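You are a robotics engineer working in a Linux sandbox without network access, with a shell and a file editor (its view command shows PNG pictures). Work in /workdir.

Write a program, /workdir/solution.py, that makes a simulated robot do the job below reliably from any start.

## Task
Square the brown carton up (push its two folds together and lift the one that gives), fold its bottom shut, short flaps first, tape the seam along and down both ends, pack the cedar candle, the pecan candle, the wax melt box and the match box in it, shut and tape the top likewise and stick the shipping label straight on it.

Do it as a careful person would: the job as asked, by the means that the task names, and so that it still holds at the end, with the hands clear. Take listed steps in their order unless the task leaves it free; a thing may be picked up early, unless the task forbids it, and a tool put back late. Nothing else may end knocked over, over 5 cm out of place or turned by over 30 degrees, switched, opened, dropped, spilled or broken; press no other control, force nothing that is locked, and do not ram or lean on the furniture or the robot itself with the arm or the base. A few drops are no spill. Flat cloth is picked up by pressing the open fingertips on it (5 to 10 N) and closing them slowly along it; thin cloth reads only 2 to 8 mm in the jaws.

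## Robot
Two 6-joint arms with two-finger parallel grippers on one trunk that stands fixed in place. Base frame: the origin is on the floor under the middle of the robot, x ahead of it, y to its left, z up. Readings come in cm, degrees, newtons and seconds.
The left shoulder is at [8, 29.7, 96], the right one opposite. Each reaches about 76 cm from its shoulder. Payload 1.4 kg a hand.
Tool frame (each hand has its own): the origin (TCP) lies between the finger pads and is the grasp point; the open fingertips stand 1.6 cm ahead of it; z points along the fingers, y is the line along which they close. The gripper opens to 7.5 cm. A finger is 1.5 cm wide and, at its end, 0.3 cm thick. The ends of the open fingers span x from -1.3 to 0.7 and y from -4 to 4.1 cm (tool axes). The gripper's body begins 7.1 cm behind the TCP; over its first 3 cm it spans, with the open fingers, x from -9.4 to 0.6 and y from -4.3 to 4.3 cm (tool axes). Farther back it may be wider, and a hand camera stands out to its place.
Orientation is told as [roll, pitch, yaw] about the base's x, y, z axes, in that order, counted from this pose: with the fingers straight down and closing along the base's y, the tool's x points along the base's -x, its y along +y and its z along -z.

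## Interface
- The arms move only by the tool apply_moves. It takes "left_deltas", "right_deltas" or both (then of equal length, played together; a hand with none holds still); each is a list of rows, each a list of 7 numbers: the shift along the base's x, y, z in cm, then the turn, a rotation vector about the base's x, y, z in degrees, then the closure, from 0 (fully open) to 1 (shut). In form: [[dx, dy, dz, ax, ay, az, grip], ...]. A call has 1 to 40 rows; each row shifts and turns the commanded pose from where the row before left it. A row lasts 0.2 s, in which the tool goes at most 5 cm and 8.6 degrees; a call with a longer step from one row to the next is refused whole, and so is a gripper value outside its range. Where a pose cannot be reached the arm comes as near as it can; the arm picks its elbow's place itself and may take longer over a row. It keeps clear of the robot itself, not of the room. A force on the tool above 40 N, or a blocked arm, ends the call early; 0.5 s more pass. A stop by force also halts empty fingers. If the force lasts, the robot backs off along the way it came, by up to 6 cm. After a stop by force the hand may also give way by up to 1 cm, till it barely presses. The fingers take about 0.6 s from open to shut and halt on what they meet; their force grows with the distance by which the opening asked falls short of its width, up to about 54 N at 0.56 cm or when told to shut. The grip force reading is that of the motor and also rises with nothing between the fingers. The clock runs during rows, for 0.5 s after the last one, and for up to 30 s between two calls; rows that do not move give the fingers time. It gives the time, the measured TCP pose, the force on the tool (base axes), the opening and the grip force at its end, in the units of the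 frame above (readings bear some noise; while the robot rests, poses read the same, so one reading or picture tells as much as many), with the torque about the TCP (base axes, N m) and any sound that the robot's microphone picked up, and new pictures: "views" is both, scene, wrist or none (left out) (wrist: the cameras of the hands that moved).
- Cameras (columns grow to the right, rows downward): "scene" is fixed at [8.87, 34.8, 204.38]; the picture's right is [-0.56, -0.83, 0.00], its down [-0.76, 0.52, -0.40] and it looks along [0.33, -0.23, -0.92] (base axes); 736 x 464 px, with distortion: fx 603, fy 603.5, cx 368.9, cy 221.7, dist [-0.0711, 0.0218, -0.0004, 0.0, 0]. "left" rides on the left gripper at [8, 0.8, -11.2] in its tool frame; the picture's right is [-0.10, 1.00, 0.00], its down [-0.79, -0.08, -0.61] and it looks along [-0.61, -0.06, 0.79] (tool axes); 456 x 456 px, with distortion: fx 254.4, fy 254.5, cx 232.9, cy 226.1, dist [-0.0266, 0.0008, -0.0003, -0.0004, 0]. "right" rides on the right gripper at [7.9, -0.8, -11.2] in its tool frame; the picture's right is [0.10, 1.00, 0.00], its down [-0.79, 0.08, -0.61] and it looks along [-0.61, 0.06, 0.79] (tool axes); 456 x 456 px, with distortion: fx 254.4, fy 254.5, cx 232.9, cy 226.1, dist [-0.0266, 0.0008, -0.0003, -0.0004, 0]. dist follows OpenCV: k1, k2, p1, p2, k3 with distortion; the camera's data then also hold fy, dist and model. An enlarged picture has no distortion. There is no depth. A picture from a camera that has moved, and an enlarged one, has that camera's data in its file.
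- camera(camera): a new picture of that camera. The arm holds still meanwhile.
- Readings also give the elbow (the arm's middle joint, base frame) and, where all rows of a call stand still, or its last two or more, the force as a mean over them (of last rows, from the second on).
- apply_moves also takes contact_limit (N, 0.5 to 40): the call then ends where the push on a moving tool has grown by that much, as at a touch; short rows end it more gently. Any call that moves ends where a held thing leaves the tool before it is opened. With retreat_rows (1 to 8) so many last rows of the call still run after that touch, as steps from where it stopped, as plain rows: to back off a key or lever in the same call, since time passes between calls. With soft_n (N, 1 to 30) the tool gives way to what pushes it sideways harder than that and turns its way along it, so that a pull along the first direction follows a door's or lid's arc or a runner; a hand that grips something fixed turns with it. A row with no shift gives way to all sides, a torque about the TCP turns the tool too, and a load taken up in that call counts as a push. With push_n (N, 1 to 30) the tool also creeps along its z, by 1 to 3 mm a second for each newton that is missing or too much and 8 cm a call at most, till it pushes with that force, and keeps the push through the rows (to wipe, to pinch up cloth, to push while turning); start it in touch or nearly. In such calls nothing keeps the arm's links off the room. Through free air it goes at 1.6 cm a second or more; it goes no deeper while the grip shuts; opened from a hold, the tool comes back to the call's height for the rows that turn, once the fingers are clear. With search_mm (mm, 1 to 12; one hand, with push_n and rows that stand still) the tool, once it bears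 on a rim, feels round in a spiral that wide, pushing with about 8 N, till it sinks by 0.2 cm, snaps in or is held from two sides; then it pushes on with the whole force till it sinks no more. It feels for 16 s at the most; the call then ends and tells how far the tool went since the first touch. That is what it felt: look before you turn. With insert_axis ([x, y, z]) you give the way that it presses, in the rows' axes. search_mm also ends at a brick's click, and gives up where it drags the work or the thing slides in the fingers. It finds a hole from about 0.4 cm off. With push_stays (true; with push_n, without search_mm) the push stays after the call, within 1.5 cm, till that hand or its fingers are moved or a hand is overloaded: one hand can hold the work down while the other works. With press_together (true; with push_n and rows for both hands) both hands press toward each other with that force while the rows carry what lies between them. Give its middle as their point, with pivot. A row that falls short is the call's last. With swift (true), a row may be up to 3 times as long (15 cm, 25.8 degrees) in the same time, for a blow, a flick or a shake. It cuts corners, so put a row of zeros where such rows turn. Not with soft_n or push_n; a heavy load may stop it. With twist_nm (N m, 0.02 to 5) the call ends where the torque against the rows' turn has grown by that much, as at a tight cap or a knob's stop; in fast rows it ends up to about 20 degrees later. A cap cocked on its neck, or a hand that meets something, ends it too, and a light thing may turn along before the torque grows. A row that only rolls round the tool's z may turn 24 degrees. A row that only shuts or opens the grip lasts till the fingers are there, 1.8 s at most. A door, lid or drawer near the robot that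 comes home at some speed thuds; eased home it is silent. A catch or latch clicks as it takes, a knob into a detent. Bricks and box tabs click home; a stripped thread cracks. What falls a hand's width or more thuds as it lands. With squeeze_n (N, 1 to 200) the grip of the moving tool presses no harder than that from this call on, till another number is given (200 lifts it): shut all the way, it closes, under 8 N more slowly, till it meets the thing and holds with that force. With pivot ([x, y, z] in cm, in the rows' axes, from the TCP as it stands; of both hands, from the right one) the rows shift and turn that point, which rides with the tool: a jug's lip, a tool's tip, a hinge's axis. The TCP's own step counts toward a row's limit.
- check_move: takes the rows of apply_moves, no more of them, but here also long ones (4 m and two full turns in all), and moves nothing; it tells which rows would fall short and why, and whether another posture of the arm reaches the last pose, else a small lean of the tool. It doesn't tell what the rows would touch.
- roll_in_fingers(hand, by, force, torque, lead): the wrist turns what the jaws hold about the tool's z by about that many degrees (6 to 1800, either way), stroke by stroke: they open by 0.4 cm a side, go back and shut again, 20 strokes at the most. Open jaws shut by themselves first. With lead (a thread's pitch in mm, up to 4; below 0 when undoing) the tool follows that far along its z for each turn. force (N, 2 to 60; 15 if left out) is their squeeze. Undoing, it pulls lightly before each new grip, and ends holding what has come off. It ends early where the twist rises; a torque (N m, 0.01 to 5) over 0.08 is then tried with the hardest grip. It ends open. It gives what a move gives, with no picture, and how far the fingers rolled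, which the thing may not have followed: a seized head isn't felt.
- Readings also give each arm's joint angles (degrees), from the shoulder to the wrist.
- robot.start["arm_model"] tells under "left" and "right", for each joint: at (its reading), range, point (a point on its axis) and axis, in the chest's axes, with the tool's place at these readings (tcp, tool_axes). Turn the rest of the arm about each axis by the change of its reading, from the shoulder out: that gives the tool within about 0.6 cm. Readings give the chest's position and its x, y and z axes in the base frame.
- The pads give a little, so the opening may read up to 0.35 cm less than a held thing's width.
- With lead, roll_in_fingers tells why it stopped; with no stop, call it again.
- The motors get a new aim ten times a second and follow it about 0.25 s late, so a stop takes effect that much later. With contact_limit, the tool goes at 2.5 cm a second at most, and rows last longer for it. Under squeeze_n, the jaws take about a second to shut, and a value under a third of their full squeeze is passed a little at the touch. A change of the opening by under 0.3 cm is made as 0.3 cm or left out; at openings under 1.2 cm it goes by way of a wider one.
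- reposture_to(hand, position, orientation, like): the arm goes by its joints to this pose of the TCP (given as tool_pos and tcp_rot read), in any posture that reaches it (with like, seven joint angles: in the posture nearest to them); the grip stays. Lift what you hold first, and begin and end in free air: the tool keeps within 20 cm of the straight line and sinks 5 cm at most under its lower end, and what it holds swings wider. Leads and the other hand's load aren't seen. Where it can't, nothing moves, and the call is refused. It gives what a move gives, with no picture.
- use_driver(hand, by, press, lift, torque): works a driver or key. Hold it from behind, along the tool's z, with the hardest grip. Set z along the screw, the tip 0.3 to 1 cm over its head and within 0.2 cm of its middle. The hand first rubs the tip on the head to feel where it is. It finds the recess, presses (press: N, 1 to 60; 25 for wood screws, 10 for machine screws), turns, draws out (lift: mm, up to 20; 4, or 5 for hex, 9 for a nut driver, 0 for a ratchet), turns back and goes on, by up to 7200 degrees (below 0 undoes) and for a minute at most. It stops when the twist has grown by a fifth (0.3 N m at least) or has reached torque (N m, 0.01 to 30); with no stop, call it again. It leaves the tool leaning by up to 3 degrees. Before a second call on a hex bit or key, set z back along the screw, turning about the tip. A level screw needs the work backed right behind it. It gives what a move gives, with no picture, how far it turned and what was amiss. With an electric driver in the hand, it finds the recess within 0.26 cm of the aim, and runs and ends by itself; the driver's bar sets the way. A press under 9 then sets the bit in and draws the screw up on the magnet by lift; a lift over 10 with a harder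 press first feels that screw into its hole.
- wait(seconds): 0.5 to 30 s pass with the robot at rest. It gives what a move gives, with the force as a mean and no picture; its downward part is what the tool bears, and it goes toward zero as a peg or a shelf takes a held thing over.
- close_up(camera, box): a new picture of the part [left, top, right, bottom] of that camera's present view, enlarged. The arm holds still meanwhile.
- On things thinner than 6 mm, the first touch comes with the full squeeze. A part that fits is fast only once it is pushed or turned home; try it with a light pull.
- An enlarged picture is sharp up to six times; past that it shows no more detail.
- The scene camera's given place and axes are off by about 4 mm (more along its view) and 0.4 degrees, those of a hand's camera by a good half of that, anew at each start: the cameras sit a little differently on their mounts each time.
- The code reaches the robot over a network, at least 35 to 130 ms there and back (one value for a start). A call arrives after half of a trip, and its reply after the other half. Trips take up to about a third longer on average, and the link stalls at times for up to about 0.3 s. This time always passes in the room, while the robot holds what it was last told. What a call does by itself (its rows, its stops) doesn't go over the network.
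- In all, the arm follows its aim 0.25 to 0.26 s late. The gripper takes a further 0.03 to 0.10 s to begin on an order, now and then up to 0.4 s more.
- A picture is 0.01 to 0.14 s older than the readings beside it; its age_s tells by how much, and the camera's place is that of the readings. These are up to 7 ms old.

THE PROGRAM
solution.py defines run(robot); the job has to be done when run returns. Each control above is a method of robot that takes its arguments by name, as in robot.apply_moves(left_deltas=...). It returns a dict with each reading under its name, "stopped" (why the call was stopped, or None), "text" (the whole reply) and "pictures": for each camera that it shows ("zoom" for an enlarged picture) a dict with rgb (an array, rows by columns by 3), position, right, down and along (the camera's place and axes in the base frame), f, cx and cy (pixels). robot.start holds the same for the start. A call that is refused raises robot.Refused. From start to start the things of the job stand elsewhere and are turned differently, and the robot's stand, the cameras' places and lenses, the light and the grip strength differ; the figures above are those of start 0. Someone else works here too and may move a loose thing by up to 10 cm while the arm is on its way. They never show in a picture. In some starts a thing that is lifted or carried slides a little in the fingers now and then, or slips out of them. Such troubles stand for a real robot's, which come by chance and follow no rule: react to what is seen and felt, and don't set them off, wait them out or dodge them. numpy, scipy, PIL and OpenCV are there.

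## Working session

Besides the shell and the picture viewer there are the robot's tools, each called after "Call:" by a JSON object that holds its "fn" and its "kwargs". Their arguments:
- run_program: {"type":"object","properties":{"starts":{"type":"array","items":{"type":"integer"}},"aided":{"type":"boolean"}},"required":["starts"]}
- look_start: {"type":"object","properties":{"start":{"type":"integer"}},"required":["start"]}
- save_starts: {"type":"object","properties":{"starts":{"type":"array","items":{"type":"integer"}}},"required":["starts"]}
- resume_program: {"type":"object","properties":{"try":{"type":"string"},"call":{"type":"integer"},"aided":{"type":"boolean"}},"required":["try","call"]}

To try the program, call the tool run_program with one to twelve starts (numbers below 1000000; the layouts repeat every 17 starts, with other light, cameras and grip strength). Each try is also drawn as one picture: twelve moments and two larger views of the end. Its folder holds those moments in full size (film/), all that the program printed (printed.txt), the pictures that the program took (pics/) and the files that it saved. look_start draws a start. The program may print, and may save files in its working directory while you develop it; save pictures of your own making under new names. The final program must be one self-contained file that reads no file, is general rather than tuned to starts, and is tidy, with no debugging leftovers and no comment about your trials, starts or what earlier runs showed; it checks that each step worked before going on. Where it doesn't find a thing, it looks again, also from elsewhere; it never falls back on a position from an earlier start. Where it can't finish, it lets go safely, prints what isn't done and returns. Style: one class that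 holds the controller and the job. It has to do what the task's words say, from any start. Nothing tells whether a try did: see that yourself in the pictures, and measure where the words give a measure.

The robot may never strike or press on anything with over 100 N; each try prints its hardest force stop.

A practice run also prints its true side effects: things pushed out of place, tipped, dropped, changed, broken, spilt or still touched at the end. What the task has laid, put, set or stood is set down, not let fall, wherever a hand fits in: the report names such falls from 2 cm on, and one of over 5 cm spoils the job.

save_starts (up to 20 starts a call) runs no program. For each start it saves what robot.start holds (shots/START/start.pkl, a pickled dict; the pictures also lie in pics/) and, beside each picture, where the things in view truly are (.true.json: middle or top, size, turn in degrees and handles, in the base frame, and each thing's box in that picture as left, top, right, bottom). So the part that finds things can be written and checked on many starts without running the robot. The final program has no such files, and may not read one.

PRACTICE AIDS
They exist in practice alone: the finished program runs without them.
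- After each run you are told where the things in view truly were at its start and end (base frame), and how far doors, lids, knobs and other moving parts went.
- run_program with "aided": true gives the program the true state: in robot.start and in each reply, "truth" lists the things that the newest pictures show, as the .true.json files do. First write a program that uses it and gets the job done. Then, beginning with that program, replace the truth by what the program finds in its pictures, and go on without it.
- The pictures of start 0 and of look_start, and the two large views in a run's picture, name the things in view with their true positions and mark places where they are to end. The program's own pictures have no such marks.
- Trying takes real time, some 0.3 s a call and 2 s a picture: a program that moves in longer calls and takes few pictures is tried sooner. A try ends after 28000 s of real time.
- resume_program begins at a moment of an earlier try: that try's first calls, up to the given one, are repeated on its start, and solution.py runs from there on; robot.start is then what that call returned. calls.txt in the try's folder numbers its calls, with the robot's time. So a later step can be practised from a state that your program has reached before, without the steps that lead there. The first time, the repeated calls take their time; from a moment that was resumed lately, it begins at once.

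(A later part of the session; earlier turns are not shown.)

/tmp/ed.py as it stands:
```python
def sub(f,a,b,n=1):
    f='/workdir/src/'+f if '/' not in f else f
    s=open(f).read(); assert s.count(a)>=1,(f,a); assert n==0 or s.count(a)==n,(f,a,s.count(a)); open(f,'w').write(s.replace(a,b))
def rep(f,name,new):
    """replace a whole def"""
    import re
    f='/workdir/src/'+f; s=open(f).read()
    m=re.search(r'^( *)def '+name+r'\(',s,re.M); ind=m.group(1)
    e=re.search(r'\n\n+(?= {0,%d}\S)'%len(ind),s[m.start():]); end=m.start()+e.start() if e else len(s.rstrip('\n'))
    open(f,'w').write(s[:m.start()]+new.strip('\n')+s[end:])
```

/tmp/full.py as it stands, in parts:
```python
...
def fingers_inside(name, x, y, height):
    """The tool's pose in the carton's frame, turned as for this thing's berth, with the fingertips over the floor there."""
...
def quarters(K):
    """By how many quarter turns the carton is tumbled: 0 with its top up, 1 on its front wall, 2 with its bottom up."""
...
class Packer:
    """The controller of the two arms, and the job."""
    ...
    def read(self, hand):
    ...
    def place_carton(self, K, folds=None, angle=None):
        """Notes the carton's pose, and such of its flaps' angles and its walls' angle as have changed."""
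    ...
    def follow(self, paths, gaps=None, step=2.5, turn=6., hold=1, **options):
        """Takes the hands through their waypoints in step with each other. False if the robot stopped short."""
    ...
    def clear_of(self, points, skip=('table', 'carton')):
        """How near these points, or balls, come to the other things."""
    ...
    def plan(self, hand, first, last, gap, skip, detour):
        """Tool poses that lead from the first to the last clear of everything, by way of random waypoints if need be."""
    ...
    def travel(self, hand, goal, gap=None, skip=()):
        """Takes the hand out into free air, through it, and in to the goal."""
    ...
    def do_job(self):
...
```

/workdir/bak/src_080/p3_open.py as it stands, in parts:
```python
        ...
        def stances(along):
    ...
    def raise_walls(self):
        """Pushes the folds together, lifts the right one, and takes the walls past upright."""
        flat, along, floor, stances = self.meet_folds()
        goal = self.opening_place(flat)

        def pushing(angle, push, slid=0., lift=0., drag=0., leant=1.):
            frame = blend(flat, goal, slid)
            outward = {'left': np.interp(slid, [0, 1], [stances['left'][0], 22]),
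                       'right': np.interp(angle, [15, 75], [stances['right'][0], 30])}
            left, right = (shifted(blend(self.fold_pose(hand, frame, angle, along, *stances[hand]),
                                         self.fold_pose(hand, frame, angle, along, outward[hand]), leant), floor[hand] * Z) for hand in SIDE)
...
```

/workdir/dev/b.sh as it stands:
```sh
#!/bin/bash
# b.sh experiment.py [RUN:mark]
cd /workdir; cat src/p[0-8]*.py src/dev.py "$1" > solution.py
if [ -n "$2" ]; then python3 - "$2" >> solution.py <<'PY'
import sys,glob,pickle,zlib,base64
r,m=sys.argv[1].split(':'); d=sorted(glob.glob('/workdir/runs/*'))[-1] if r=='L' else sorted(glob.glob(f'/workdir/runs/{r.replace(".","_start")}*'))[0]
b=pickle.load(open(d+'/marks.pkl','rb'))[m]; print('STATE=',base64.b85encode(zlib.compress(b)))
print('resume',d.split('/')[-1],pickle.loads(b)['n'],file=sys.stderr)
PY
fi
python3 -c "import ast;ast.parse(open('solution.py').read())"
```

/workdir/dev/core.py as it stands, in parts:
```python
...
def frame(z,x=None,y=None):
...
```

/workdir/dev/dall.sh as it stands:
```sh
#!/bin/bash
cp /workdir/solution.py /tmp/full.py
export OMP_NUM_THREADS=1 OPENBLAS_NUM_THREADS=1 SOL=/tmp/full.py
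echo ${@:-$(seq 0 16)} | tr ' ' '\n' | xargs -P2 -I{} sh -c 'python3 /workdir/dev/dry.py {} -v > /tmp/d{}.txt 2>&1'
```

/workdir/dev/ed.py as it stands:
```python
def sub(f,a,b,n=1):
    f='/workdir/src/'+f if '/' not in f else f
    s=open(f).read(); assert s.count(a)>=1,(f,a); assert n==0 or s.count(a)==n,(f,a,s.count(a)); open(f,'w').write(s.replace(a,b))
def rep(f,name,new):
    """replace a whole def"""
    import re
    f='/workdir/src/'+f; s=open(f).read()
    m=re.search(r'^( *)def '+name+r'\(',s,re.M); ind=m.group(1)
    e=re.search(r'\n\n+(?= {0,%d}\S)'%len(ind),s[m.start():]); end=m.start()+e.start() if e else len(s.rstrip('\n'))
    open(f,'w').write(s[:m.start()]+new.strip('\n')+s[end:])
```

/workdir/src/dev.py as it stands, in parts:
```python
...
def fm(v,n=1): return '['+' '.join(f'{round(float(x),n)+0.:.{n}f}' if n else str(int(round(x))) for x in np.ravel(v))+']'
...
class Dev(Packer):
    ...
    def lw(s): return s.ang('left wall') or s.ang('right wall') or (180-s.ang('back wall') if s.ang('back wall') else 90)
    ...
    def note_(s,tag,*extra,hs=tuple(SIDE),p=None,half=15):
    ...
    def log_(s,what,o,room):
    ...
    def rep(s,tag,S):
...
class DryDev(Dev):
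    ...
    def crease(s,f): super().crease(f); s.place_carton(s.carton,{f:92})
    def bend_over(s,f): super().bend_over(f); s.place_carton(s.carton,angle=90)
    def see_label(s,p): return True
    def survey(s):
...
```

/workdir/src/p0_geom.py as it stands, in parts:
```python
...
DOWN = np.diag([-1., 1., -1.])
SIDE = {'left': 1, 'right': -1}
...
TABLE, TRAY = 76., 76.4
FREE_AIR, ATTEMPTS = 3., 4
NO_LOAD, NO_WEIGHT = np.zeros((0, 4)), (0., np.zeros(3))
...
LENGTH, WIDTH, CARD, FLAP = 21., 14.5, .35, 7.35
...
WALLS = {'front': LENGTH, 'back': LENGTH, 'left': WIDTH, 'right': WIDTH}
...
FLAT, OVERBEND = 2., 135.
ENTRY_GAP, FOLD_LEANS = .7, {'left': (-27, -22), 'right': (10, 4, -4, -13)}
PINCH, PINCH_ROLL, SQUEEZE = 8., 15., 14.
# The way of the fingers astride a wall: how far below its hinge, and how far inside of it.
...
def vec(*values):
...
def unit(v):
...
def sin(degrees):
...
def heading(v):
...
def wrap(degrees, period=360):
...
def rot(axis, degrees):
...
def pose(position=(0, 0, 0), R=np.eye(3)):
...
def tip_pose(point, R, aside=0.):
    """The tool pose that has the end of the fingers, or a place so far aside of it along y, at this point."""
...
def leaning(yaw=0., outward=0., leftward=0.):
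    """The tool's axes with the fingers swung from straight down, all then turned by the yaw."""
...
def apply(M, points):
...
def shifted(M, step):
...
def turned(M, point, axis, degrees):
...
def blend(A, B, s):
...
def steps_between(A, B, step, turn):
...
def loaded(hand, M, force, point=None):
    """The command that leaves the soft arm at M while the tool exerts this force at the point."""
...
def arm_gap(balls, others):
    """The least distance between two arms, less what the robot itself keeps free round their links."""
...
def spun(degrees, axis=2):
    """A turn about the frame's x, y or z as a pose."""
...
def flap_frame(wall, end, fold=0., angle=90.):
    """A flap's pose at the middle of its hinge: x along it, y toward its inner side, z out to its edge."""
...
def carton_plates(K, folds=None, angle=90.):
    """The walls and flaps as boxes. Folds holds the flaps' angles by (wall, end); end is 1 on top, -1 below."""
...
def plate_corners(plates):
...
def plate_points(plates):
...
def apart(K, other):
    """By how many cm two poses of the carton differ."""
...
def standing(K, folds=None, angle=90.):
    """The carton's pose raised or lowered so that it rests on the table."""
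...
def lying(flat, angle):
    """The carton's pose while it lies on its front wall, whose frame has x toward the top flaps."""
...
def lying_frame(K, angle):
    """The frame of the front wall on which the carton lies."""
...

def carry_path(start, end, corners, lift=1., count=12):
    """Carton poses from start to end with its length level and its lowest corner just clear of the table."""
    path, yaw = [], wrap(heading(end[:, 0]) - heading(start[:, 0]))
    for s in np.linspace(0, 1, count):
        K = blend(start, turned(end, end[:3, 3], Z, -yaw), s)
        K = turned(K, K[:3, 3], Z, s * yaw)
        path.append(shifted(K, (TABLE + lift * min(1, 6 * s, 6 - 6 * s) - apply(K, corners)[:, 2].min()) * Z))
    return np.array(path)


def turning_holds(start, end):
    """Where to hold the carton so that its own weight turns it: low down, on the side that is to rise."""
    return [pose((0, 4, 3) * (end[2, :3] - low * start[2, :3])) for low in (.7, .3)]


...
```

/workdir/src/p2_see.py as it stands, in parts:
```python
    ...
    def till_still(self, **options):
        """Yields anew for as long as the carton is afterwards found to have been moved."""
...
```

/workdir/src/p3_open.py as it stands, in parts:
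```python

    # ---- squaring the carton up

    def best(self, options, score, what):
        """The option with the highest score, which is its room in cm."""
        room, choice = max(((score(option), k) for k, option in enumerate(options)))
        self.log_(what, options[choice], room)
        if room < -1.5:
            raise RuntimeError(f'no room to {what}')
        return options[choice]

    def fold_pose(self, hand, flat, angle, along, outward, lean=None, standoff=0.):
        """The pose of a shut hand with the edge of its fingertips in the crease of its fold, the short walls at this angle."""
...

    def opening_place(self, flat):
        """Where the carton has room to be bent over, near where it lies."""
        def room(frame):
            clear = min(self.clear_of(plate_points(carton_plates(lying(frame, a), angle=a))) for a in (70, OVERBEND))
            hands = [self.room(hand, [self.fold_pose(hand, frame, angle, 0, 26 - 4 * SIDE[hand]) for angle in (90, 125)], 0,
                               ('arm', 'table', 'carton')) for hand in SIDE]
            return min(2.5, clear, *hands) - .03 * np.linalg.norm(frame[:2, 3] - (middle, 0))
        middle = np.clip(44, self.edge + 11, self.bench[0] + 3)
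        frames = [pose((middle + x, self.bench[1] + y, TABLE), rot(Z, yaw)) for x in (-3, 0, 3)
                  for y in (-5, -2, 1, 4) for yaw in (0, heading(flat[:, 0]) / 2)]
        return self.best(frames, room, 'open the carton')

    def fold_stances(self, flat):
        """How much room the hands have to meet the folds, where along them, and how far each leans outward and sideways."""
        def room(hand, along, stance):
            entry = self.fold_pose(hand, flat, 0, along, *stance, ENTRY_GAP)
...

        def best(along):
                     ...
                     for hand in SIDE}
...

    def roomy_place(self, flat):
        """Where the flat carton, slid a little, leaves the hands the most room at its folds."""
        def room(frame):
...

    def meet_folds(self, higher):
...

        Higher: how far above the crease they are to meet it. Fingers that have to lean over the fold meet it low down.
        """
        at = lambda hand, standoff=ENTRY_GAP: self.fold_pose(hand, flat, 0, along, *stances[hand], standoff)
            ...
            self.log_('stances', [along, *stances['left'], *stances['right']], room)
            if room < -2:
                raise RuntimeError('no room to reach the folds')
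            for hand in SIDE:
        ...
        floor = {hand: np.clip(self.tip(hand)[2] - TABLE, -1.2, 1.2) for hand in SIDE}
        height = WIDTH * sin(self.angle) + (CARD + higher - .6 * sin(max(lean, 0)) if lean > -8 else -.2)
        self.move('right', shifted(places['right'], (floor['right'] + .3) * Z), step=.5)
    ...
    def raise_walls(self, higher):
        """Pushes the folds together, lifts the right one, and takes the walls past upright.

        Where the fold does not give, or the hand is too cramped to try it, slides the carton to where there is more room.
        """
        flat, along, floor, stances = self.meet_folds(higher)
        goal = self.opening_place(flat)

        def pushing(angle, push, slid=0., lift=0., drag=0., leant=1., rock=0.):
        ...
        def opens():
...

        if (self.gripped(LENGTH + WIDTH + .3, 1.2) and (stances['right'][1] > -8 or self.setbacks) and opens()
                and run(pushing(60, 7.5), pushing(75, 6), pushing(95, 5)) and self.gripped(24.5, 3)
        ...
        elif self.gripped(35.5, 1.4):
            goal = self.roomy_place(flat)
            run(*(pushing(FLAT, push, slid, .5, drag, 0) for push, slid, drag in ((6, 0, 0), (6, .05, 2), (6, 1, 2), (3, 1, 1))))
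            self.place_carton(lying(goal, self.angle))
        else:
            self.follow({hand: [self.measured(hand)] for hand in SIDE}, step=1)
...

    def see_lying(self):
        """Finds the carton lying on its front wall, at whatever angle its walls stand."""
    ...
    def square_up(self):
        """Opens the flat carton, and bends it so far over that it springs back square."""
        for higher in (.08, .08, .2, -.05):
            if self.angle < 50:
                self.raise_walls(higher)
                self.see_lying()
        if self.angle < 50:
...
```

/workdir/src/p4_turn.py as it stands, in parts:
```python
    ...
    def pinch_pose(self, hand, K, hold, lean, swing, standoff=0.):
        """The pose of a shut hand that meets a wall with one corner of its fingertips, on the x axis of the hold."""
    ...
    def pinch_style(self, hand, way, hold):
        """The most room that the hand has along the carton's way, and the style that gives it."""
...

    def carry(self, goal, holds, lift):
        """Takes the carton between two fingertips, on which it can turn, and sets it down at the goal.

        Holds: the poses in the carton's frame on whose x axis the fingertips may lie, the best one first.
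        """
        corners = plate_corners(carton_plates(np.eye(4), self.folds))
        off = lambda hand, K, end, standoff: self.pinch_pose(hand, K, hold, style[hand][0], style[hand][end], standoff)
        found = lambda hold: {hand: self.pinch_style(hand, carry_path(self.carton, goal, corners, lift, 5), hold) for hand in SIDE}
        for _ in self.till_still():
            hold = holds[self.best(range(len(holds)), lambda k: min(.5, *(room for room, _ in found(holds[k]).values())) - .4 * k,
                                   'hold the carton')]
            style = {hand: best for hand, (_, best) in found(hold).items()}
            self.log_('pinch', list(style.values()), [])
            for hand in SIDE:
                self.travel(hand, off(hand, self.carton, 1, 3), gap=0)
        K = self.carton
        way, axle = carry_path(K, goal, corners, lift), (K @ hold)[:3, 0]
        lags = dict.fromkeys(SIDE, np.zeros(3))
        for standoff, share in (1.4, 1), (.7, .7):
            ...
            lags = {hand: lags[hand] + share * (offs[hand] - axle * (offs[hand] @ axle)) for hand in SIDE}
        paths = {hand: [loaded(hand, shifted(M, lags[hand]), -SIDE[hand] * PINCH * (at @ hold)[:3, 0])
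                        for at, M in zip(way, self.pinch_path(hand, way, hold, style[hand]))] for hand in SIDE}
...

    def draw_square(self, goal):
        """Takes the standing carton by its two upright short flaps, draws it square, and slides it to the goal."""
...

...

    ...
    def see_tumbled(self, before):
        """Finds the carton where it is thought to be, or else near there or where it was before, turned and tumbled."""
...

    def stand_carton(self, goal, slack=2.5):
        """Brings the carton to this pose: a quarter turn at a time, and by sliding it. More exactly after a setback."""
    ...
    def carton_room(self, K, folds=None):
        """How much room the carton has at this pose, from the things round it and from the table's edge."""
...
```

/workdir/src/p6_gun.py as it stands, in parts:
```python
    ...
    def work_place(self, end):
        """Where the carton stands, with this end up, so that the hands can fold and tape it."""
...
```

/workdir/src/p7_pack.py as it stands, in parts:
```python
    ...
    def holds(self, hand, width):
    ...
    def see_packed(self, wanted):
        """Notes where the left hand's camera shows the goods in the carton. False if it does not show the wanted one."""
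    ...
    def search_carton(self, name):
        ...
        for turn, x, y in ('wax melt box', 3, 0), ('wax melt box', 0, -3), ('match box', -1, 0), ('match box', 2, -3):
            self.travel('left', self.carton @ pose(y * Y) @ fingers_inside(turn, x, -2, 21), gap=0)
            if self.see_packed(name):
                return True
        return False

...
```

```bash
cd /workdir && python3 - <<'E'
import sys; sys.path.insert(0,'dev')
from ed import *
sub('p0_geom.py',"'right': (10, 4, -4, -13)}","'right': (10, 4, -4)}")
sub('p0_geom.py',"PINCH, PINCH_ROLL, SQUEEZE = 8., 15., 14.","PINCH, LIGHT_PINCH, PINCH_ROLL, SQUEEZE = 8., 6., 15., 14.")
rep('p0_geom.py','carry_path','''
def carry_path(start, end, corners, count=12):
    """Carton poses from start to end with its length level and, unless it stands and slides, its lowest corner off the table.

    On its way to standing bottom up it is drawn back and lifted higher, and then rolled forward over its edge.
    """
    path, yaw = [], wrap(heading(end[:, 0]) - heading(start[:, 0]))
    lift = quarters(start) % 2 or quarters(end) % 2
    over = (quarters(start) != quarters(end) == 2) * (1.2 * Z - 5 * end[:3, :3] @ start[2, :3])
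    for s in np.linspace(0, 1, count):
        K = blend(start, turned(end, end[:3, 3], Z, -yaw), s)
        K = turned(K, K[:3, 3], Z, s * yaw)
        rise = TABLE + lift * min(1, 6 * s, 6 - 6 * s) - apply(K, corners)[:, 2].min()
        path.append(shifted(K, rise * Z + np.interp(s, (0, .6, .73, 1), (0, 1, 1, 0)) * over))
    return np.array(path)
''')
rep('p0_geom.py','turning_holds','''
def carton_holds(start, end):
    """Poses in the carton's frame on whose x axis two fingertips may hold it, the best one first.

    To turn it by its own weight: low down, on the side that is to rise. To shift it lying: above its middle. To slide it
    standing: by its short walls, or else by its long ones.
    """
    if quarters(start) != quarters(end):
        return [pose((0, 4, 3) * (end[2, :3] - low * start[2, :3])) for low in (.7, .3)]
    if quarters(start) % 2:
        return [pose(high * start[2, :3]) for high in (3, 5.5)]
    return [pose(2 * Z), pose(2 * Z) @ spun(90 * np.sign(start[1, 1]))]
''')
s=open('src/p0_geom.py').read()
import re
s=re.sub(r'def sliding_holds\(.*?\n\n\n','',s,flags=re.S); open('src/p0_geom.py','w').write(s)

sub('p4_turn.py','''    def carry(self, goal, holds, lift):
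        """Takes the carton between two fingertips, on which it can turn, and sets it down at the goal.

        Holds: the poses in the carton's frame on whose x axis the fingertips may lie, the best one first.
        """
        corners = plate_corners(carton_plates(np.eye(4), self.folds))
        off = lambda hand, K, end, standoff: self.pinch_pose(hand, K, hold, style[hand][0], style[hand][end], standoff)
        found = lambda hold: {hand: self.pinch_style(hand, carry_path(self.carton, goal, corners, lift, 5), hold) for hand in SIDE}
        for _ in self.till_still():
            hold = holds[self.best(range(len(holds)), lambda k: min(.5, *(room for room, _ in found(holds[k]).values())) - .4 * k,
                                   'hold the carton')]
            style = {hand: best for hand, (_, best) in found(hold).items()}
            self.log_('pinch', list(style.values()), [])
''','''    def way_to(self, goal, count=12):
        return carry_path(self.carton, goal, plate_corners(carton_plates(np.eye(4), self.folds)), count)

    def carry_plan(self, goal):
        """The room that the hands have to carry the carton to the goal, the hold for it, and each hand's style."""
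        way, plans = self.way_to(goal, 5), []
        for hold in carton_holds(self.carton, goal):
            rooms, styles = zip(*(self.pinch_style(hand, way, hold) for hand in SIDE))
            plans.append((min(rooms), hold, dict(zip(SIDE, styles))))
            if min(rooms) > ENOUGH_ROOM:
                break
        return max(plans, key=lambda plan: plan[0])

    def carry(self, goal):
        """Takes the carton between two fingertips, on which it can turn, and sets it down at the goal."""
        off = lambda hand, K, end, standoff: self.pinch_pose(hand, K, hold, style[hand][0], style[hand][end], standoff)
        for _ in self.till_still():
            room, hold, style = self.carry_plan(goal)
            self.log_('hold', hold, room)
            self.log_('pinch', list(style.values()), [])
            if room < -1.5:
                raise RuntimeError('no room to hold the carton')
''')
sub('p4_turn.py','''        K = self.carton
        way, axle = carry_path(K, goal, corners, lift), (K @ hold)[:3, 0]
''','''        K, push = self.carton, PINCH if self.strips else LIGHT_PINCH
        way, axle = self.way_to(goal), (K @ hold)[:3, 0]
''')
sub('p4_turn.py',"-SIDE[hand] * PINCH * (at","-SIDE[hand] * push * (at")
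sub('p0_geom.py',"FREE_AIR, ATTEMPTS = 3., 4","FREE_AIR, ENOUGH_ROOM, ATTEMPTS = 3., .3, 4")
rep('p4_turn.py','draw_square','''
    def flap_grips(self, hand, goal):
        """For several places on each upright flap: the room that the hand has to take the carton by it to the goal, the wall,
        the hand's poses and the arm's balls on the way."""
        K, angle = self.carton, self.angle
        stages = (K, angle, -2), (K, angle, 3), (blend(K, goal, .5), (angle + 90) / 2, 3), (goal, 90, 3), (goal, 90, -2)
        leans, rolls = np.array(list(itertools.product(range(-50, 51, 10), (0, 180)))).T
        for wall, along in itertools.product(WALLS, (-.3, 0, .3)):
            places = [at @ flap_frame(wall, round(K[2, 2]), 0, bent) @ pose((along * WALLS[wall], 0, FLAP - depth))
                      for at, bent, depth in stages]
            paths = np.array([places @ tip_pose(0, rot(Y, lean) @ DOWN @ rot(Z, roll)) for lean, roll in zip(leans, rolls)])
            room, balls = self.rooms(hand, paths, 5, ['carton'])
            room = np.minimum(room, self.rooms(hand, paths[:, :2], 5, ['carton ' + wall])[0]).clip(max=2) - .015 * np.abs(leans)
            yield room.max(), wall, paths[room.argmax()], balls[room.argmax()]

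    def draw_square(self, goal):
        """Takes the standing carton by two of its upright flaps, draws it square, and slides it to the goal."""
        def room(pair):
            rooms, walls, paths, balls = zip(*pair)
            return min(*rooms, arm_gap(*balls).min() - 3) - 5 * (walls[0] == walls[1]) + .05 * (np.linalg.norm((paths[0] - paths[1])[1, :3, 3]) - 20)

        for _ in self.till_still(bent=3):
            pair = self.best(list(itertools.product(*(self.flap_grips(hand, goal) for hand in SIDE))), room, 'draw the carton square')
            paths = {hand: path for hand, (_, _, path, _) in zip(SIDE, pair)}
            for hand in SIDE:
                self.travel(hand, paths[hand][0], gap=5)
        stages = lambda *numbers: {hand: path[list(numbers)] for hand, path in paths.items()}
        self.follow(stages(1), step=1)
        self.follow({}, dict.fromkeys(SIDE, 0), hold=6, squeeze_n=SQUEEZE)
        self.note_('gripped')
        self.follow(stages(2, 3), step=.8, turn=2, hold=2)
        self.note_('drawn')
        self.follow({}, dict.fromkeys(SIDE, 4), hold=3)
        self.follow(stages(4), step=1.2)
        self.place_carton(goal, angle=90)
''')
sub('p3_open.py',"self.log_(what, options[choice], room)","self.log_(what, options[choice] if 'square' not in what else [], room)")
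rep('p4_turn.py','stand_carton','''
    def next_turn(self, goal):
        """Where to set the carton down after a quarter turn toward the goal; or first, where it lies too cramped for that."""
        K, steps = self.carton, [goal]
        near = lambda M: [standing(shifted(M, (x, y, 0)), self.folds) for x in (0, 2, -2, 4, -4) for y in (0, 3, -3)]
        yawed = lambda M, yaw: turned(M, M[:3, 3], Z, yaw - heading(M[:, 0]))
        toward = lambda yaw, most: heading(K[:, 0]) + np.clip(wrap(yaw - heading(K[:, 0])), -most, most)

        def roomiest(places):
            found = []
            for M in sorted(places, key=lambda M: -min(self.carton_room(M), 2))[:6]:
                found.append((min(self.carton_room(M), self.carry_plan(M)[0]), M))
                if found[-1][0] > ENOUGH_ROOM:
                    break
            return max(found, key=lambda place: place[0])

        if (quarters(goal) - quarters(K)) % 2 == 0:
            steps = [M for turn in (90, -90) for M in near(blend(K @ spun(180, 0), goal, .5) @ spun(turn, 0))]
        elif not self.folds:
            steps = near(yawed(shifted(goal, 2 * X), toward(heading(goal[:, 0]), 20)))
        room, step = roomiest(steps)
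        if room < ENOUGH_ROOM:
            more, aside = roomiest(near(yawed(pose(step[:3, 3], K[:3, :3]), toward(75, 35))))
            if more > room + .2 and apart(K, aside) > 3:
                return aside
        return step

    def stand_carton(self, goal, slack=2.5):
        """Brings the carton to this pose: a quarter turn at a time, and by sliding it. More exactly after a setback."""
        for moves in range(9):
            if quarters(self.carton) == 1 and not self.folds and abs(self.angle - 90) > 12:
                self.square_up()
            K, askew = self.carton, not self.folds and abs(self.angle - 90) > 4 + moves
            if quarters(K) != quarters(goal):
                self.carry(self.next_turn(goal))
            elif askew or apart(K, goal) > (1.2 if self.setbacks and not moves and slack <= 2.5 else slack):
                (self.carry if self.folds else self.draw_square)(blend(K, goal, 1 / steps_between(K, goal, 30, 50)))
            else:
                return
            self.see_tumbled(K)
        raise RuntimeError('the carton does not come to stand in its place')
''')

# opening
rep('p3_open.py','opening_place','''
    def opening_place(self, flat):
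        """Where the carton has room to be bent over, and to be taken up after it has slid to the right meanwhile."""
        def room(frame):
            clear = min(self.clear_of(plate_points(carton_plates(lying(frame, a), angle=a))) for a in (70, OVERBEND))
            hands = [self.room(hand, [self.fold_pose(hand, frame, angle, 0, 26 - 4 * SIDE[hand]) for angle in (90, 125)], 0,
                               ('arm', 'table', 'carton')) for hand in SIDE]
            beside = self.clear_of(apply(frame, vec((0, -LENGTH / 2 - 4, 5))))
            return min(2, clear, *hands) + .25 * min(beside - 6, 0) - .03 * np.linalg.norm(frame[:2, 3] - (middle, 0))
        middle = np.clip(44, self.edge + 11, self.bench[0] + 3)
        frames = [pose((middle + x, self.bench[1] + y, TABLE), rot(Z, yaw)) for x in (-3, 0, 3)
                  for y in (-5, -3, -1, 1, 4) for yaw in (-6, heading(flat[:, 0]) / 2)]
        return self.best(frames, room, 'open the carton')
''')
rep('p3_open.py','roomy_place','''
    def slide_flat(self):
        """Presses on the flat carton with both hands, and slides it to where they have more room at its folds."""
        def room(frame):
            K = lying(frame, FLAT)
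            clear = self.clear_of(plate_points(carton_plates(K, angle=FLAT)))
            return min(self.fold_stances(frame)[0] if clear > 0 else clear - 2, K[0, 3] - self.edge - 8) - .01 * apart(frame, flat)

        def pressing(frame, rise=0., force=np.zeros(3)):
            return [loaded(hand, tip_pose(apply(frame, (0, 9 * side - WIDTH / 2, 2 * CARD + rise)), leaning(0, 20, -12 * side)), force)
                    for hand, side in SIDE.items()]

        def run(*states, step):
            self.follow(dict(zip(SIDE, zip(*states))), step=step, hold=2)

        for _ in self.till_still(hands=SIDE, bent=.2):
            for hand, M in zip(SIDE, pressing(lying_frame(self.carton, self.angle), 4 + WIDTH * sin(self.angle))):
                self.travel(hand, M, gap=0)
        flat = lying_frame(self.carton, self.angle)
        goal = self.best([pose(self.bench + (x, y, 0), rot(Z, yaw)) @ pose(WIDTH / 2 * Y) for x in (-6, -3, 0) for y in (-1, 1, 3, 5)
                          for yaw in (-8, 0, 8)], room, 'reach the folds')
        self.place_carton(lying(goal, FLAT), angle=FLAT)
        force = 2.5 * unit(self.carton[:3, 3] - lying(flat, FLAT)[:3, 3]) - 6 * Z
        run(pressing(flat), pressing(flat, 0, -6 * Z), step=.45)
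        self.note_('pressed')
        run(pressing(flat, 0, force), pressing(goal, 0, force), step=.7)
        self.note_('slid')
        run(pressing(goal), pressing(goal, 5), step=1)
        self.see_lying()
''')
sub('p3_open.py','''        Higher: how far above the crease they are to meet it. Fingers that have to lean over the fold meet it low down.
''','''        Higher: how far above the crease they are to meet it.
''')
sub('p3_open.py',"            if room < -2:\n                raise RuntimeError('no room to reach the folds')","            if room < -1:\n                raise RuntimeError('no room to reach the folds')")
sub('p3_open.py',"height = WIDTH * sin(self.angle) + (CARD + higher - .6 * sin(max(lean, 0)) if lean > -8 else -.2)","height = WIDTH * sin(self.angle) + CARD + higher - .6 * sin(max(lean, 0))")
sub('p3_open.py','''        """Pushes the folds together, lifts the right one, and takes the walls past upright.

        Where the fold does not give, or the hand is too cramped to try it, slides the carton to where there is more room.
        """
''','''        """Pushes the folds together, lifts the right one, and takes the walls past upright."""
''')
sub('p3_open.py'," and (stances['right'][1] > -8 or self.setbacks) and opens()"," and opens()")
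sub('p3_open.py','''            goal = self.roomy_place(flat)
            run(*(pushing(FLAT, push, slid, .5, drag, 0) for push, slid, drag in ((6, 0, 0), (6, .05, 2), (6, 1, 2), (3, 1, 1))))
            self.place_carton(lying(goal, self.angle))
''','''            run(pushing(FLAT, 6, lift=.5, leant=0), pushing(FLAT, 2, lift=.5, leant=0))
''')
sub('p3_open.py','''        for higher in (.08, .08, .2, -.05):
            if self.angle < 50:
                self.raise_walls(higher)
''','''        for higher in (.12, .12, .25, 0):
            for enough in (.1, -.3):
                if self.angle < 50 and self.fold_stances(lying_frame(self.carton, self.angle))[0] < enough:
                    self.slide_flat()
            if self.angle < 50:
                self.raise_walls(higher)
''')
# searching
sub('p7_pack.py','''            self.travel('left', self.carton @ pose(y * Y) @ fingers_inside(turn, x, -2, 21), gap=0)
            if self.see_packed(name):
                return True
''','''            M = self.carton @ pose(y * Y) @ fingers_inside(turn, x, -2, 21)
            if self.room('left', [M], 0) > 0:
                self.travel('left', M, gap=0)
                if self.see_packed(name):
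                    return True
''')
E
grep -n "def unit" -A2 src/p0_geom.py; grep -n "def vec" -A2 src/p0_geom.py; sed -i 's/    def see_label(s,p): return True/    def see_label(s,p): return True\n    def see_lying(s): pass/' src/dev.py
cat > dev/e_flip.py <<'E'
QUIET=True
def experiment(c):
    def fold_shut(end):
        c.stand_carton(c.work_place(end)); print('STOOD',fm(c.K()[:3,3]),round(heading(c.K()[:,0])),round(c.lw()))
        raise SystemExit
    c.fold_shut=fold_shut
    try: c.do_job()
    except SystemExit: pass
E
dev/b.sh dev/e_flip.py && dev/dall.sh; for i in $(seq 0 16); do echo "$i $(cat /tmp/d$i.txt | tr '\n' ' ' | grep -a -o '<\(stances\|reach the\|open the\|hold\|draw\|work\)[^>]*>\|Could not[^.]*\|Error.*' | tr '\n' ' ' | sed -e 's/ the carton//g;s/ the folds//g;s/ 76.0//g;s/ 88.4//g' | cut -c1-420)"; done
```

```text
84:def unit(v):
85-    return v / np.linalg.norm(v, axis=-1, keepdims=True)
86-
80:def vec(*values):
81-    return np.array(values, float)
82-
0 Error: Can't get local object 'experiment.<locals>.fold_shut'  
1 Error: Can't get local object 'experiment.<locals>.fold_shut'  
2 Error: Can't get local object 'experiment.<locals>.fold_shut'  
3 Error: Can't get local object 'experiment.<locals>.fold_shut'  
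4 Error: Can't get local object 'experiment.<locals>.fold_shut'  
5 Error: Can't get local object 'experiment.<locals>.fold_shut'  
6 Error: Can't get local object 'experiment.<locals>.fold_shut'  
7 Error: Can't get local object 'experiment.<locals>.fold_shut'  
8 Error: Can't get local object 'experiment.<locals>.fold_shut'  
9 Error: Can't get local object 'experiment.<locals>.fold_shut'  
10 Error: Can't get local object 'experiment.<locals>.fold_shut'  
11 Error: Can't get local object 'experiment.<locals>.fold_shut'  
12 Error: Can't get local object 'experiment.<locals>.fold_shut'  
13 Error: Can't get local object 'experiment.<locals>.fold_shut'  
14 Error: Can't get local object 'experiment.<locals>.fold_shut'  
15 Error: Can't get local object 'experiment.<locals>.fold_shut'  
16 Error: Can't get local object 'experiment.<locals>.fold_shut'  
```

```bash
cd /workdir && cat > dev/e_flip.py <<'E'
QUIET=True
def fold_shut(c,end):
    c.stand_carton(c.work_place(end)); c.note_('STOOD')
    raise SystemExit
Packer.fold_shut=fold_shut
def experiment(c):
    try: c.do_job()
    except SystemExit: pass
E
python3 - <<'E'
import sys; sys.path.insert(0,'dev')
from ed import *
sub('dev.py',"super().bend_over(f); s.place_carton(s.carton,angle=90)","super().bend_over(f); s.place_carton(shifted(turned(s.carton,s.carton[:3,3],Z,6),(1.6,-4.5,0)),angle=90)")
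E
cat > dev/dsum.sh <<'E'
for i in ${@:-$(seq 0 16)}; do echo "$i $(cat /tmp/d$i.txt | tr '\n' ' ' | grep -a -o '<\(stances\|reach the\|open the\|hold\|draw\|work\)[^>]*>\|Could not[^.]*\|Error.*\|real [0-9]*' | tr '\n' ' ' | sed -e 's/ the carton//g;s/ the folds//g;s/ 76.0//g;s/ 88.4//g;s/stances/st/g;s/ square: \[\]//g' | cut -c1-420)"; done
E
chmod +x dev/dsum.sh; dev/b.sh dev/e_flip.py && dev/dall.sh; dev/dsum.sh
```

```text
0 <st: [-3 20 -27 10 10] 0.4> <open: [44.0 -3.0]0 1.9> <work on: [43.0 -1.0]36 2.8> <hold: [0.0 -2.8 -3.0]0 0.6> <draw 1.0> real 4 
1 <st: [-3 10 -22 10 10] 0.4> <open: [37.3 -8.0]0 1.7> <work on: [39.0 -4.0]36 2.1> <hold: [0.0 3.0 0.0]0 2.0> <hold: [0.0 -2.8 -3.0]0 1.3> <draw 1.5> real 6 
2 <reach: [47.3 4.2]-8 0.5> <st: [-3 10 -27 10 10] 0.5> <open: [43.0 0.0]-4 1.9> <work on: [47.0 -1.0]41 2.5> <hold: [0.0 -2.8 -3.0]0 2.0> <draw 1.3> real 5 
3 <st: [0 10 -27 20 10] 0.4> <open: [46.0 0.4]-3 2.0> <work on: [47.0 -1.0]41 2.5> <hold: [0.0 -2.8 -3.0]0 2.0> <draw 1.3> real 4 
4 <st: [0 10 -27 30 10] 0.3> <open: [44.0 1.1]-6 1.9> <work on: [43.0 -1.0]36 2.8> <hold: [0.0 -2.8 -3.0]0 0.3> <draw 1.0> real 4 
5 <st: [0 10 -27 10 10] 0.6> <open: [43.0 -0.2]-1 1.9> <work on: [47.0 -1.0]41 2.5> <hold: [0.0 -2.8 -3.0]0 2.0> <draw 1.3> real 4 
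6 <st: [-3 10 -27 20 10] 0.4> <open: [41.0 -2.0]-6 1.9> <work on: [43.0 -1.0]36 2.8> <hold: [0.0 -2.8 -3.0]0 0.4> <draw 1.0> real 4 
7 <st: [0 10 -27 10 10] 0.6> <open: [41.0 -1.9]-6 1.9> <work on: [43.0 -1.0]36 2.8> <hold: [0.0 -2.8 -3.0]0 1.5> <draw 1.0> real 4 
8 <reach: [36.3 -1.3]8 0.3> <st: [3 20 -27 10 4] 0.3> <open: [37.3 -8.5]-6 1.5> <work on: [39.0 -4.0]36 2.1> <hold: [0.0 -1.2 -3.0]0 0.6> <draw 1.4> real 6 
9 <st: [3 10 -27 10 4] 0.3> <open: [37.3 -3.5]-6 1.9> <work on: [39.0 -4.0]36 2.1> <hold: [0.0 -1.2 -3.0]0 0.7> <draw 1.4> real 4 
10 <reach: [41.3 6.5]0 0.5> <st: [0 10 -27 10 10] 0.6> <open: [44.0 -4.7]0 1.9> <work on: [43.0 -1.0]36 2.8> <hold: [0.0 -2.8 -3.0]0 0.5> <draw 1.0> real 6 
11 <reach: [36.3 3.1]0 0.4> <st: [0 10 -27 20 10] 0.4> <open: [41.0 -8.1]-6 1.4> <work on: [43.0 -1.0]36 2.8> <hold: [0.0 3.0 0.0]0 2.0> <hold: [0.0 -2.8 -3.0]0 2.0> <draw 1.4> real 8 
12 <reach: [40.3 13.8]-8 0.6> <st: [0 10 -27 10 10] 0.6> <open: [44.0 2.6]-4 1.9> <work on: [43.0 -1.0]36 2.8> <hold: [0.0 -1.2 -3.0]0 1.0> <draw 1.0> real 7 
13 <st: [-3 10 -27 10 4] 0.3> <open: [44.0 0.7]4 2.0> <work on: [43.0 -1.0]36 2.8> <hold: [0.0 3.0 0.0]0 2.0> <hold: [0.0 -2.8 -3.0]0 1.1> <draw 1.4> real 6 
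14 <reach: [33.3 1.6]8 0.1> <st: [0 0 -22 10 -4] 0.1> <open: [37.3 -7.6]-6 1.5> <work on: [39.0 -4.0]36 2.1> <hold: [0.0 3.0 0.0]0 2.0> <hold: [0.0 -2.8 -3.0]0 1.1> <draw 1.5> real 7 
15 <st: [3 10 -27 10 4] 0.3> <open: [44.0 -6.6]12 1.8> <work on: [43.0 -1.0]36 2.8> <hold: [0.0 -1.2 -3.0]0 0.9> <draw 1.6> <draw 1.4> real 5 
16 <st: [-3 20 -27 10 10] 0.4> <open: [44.0 5.0]-6 1.9> <work on: [43.0 -1.0]36 2.8> <hold: [0.0 -2.8 -3.0]0 1.9> <draw 1.0> real 4 
```

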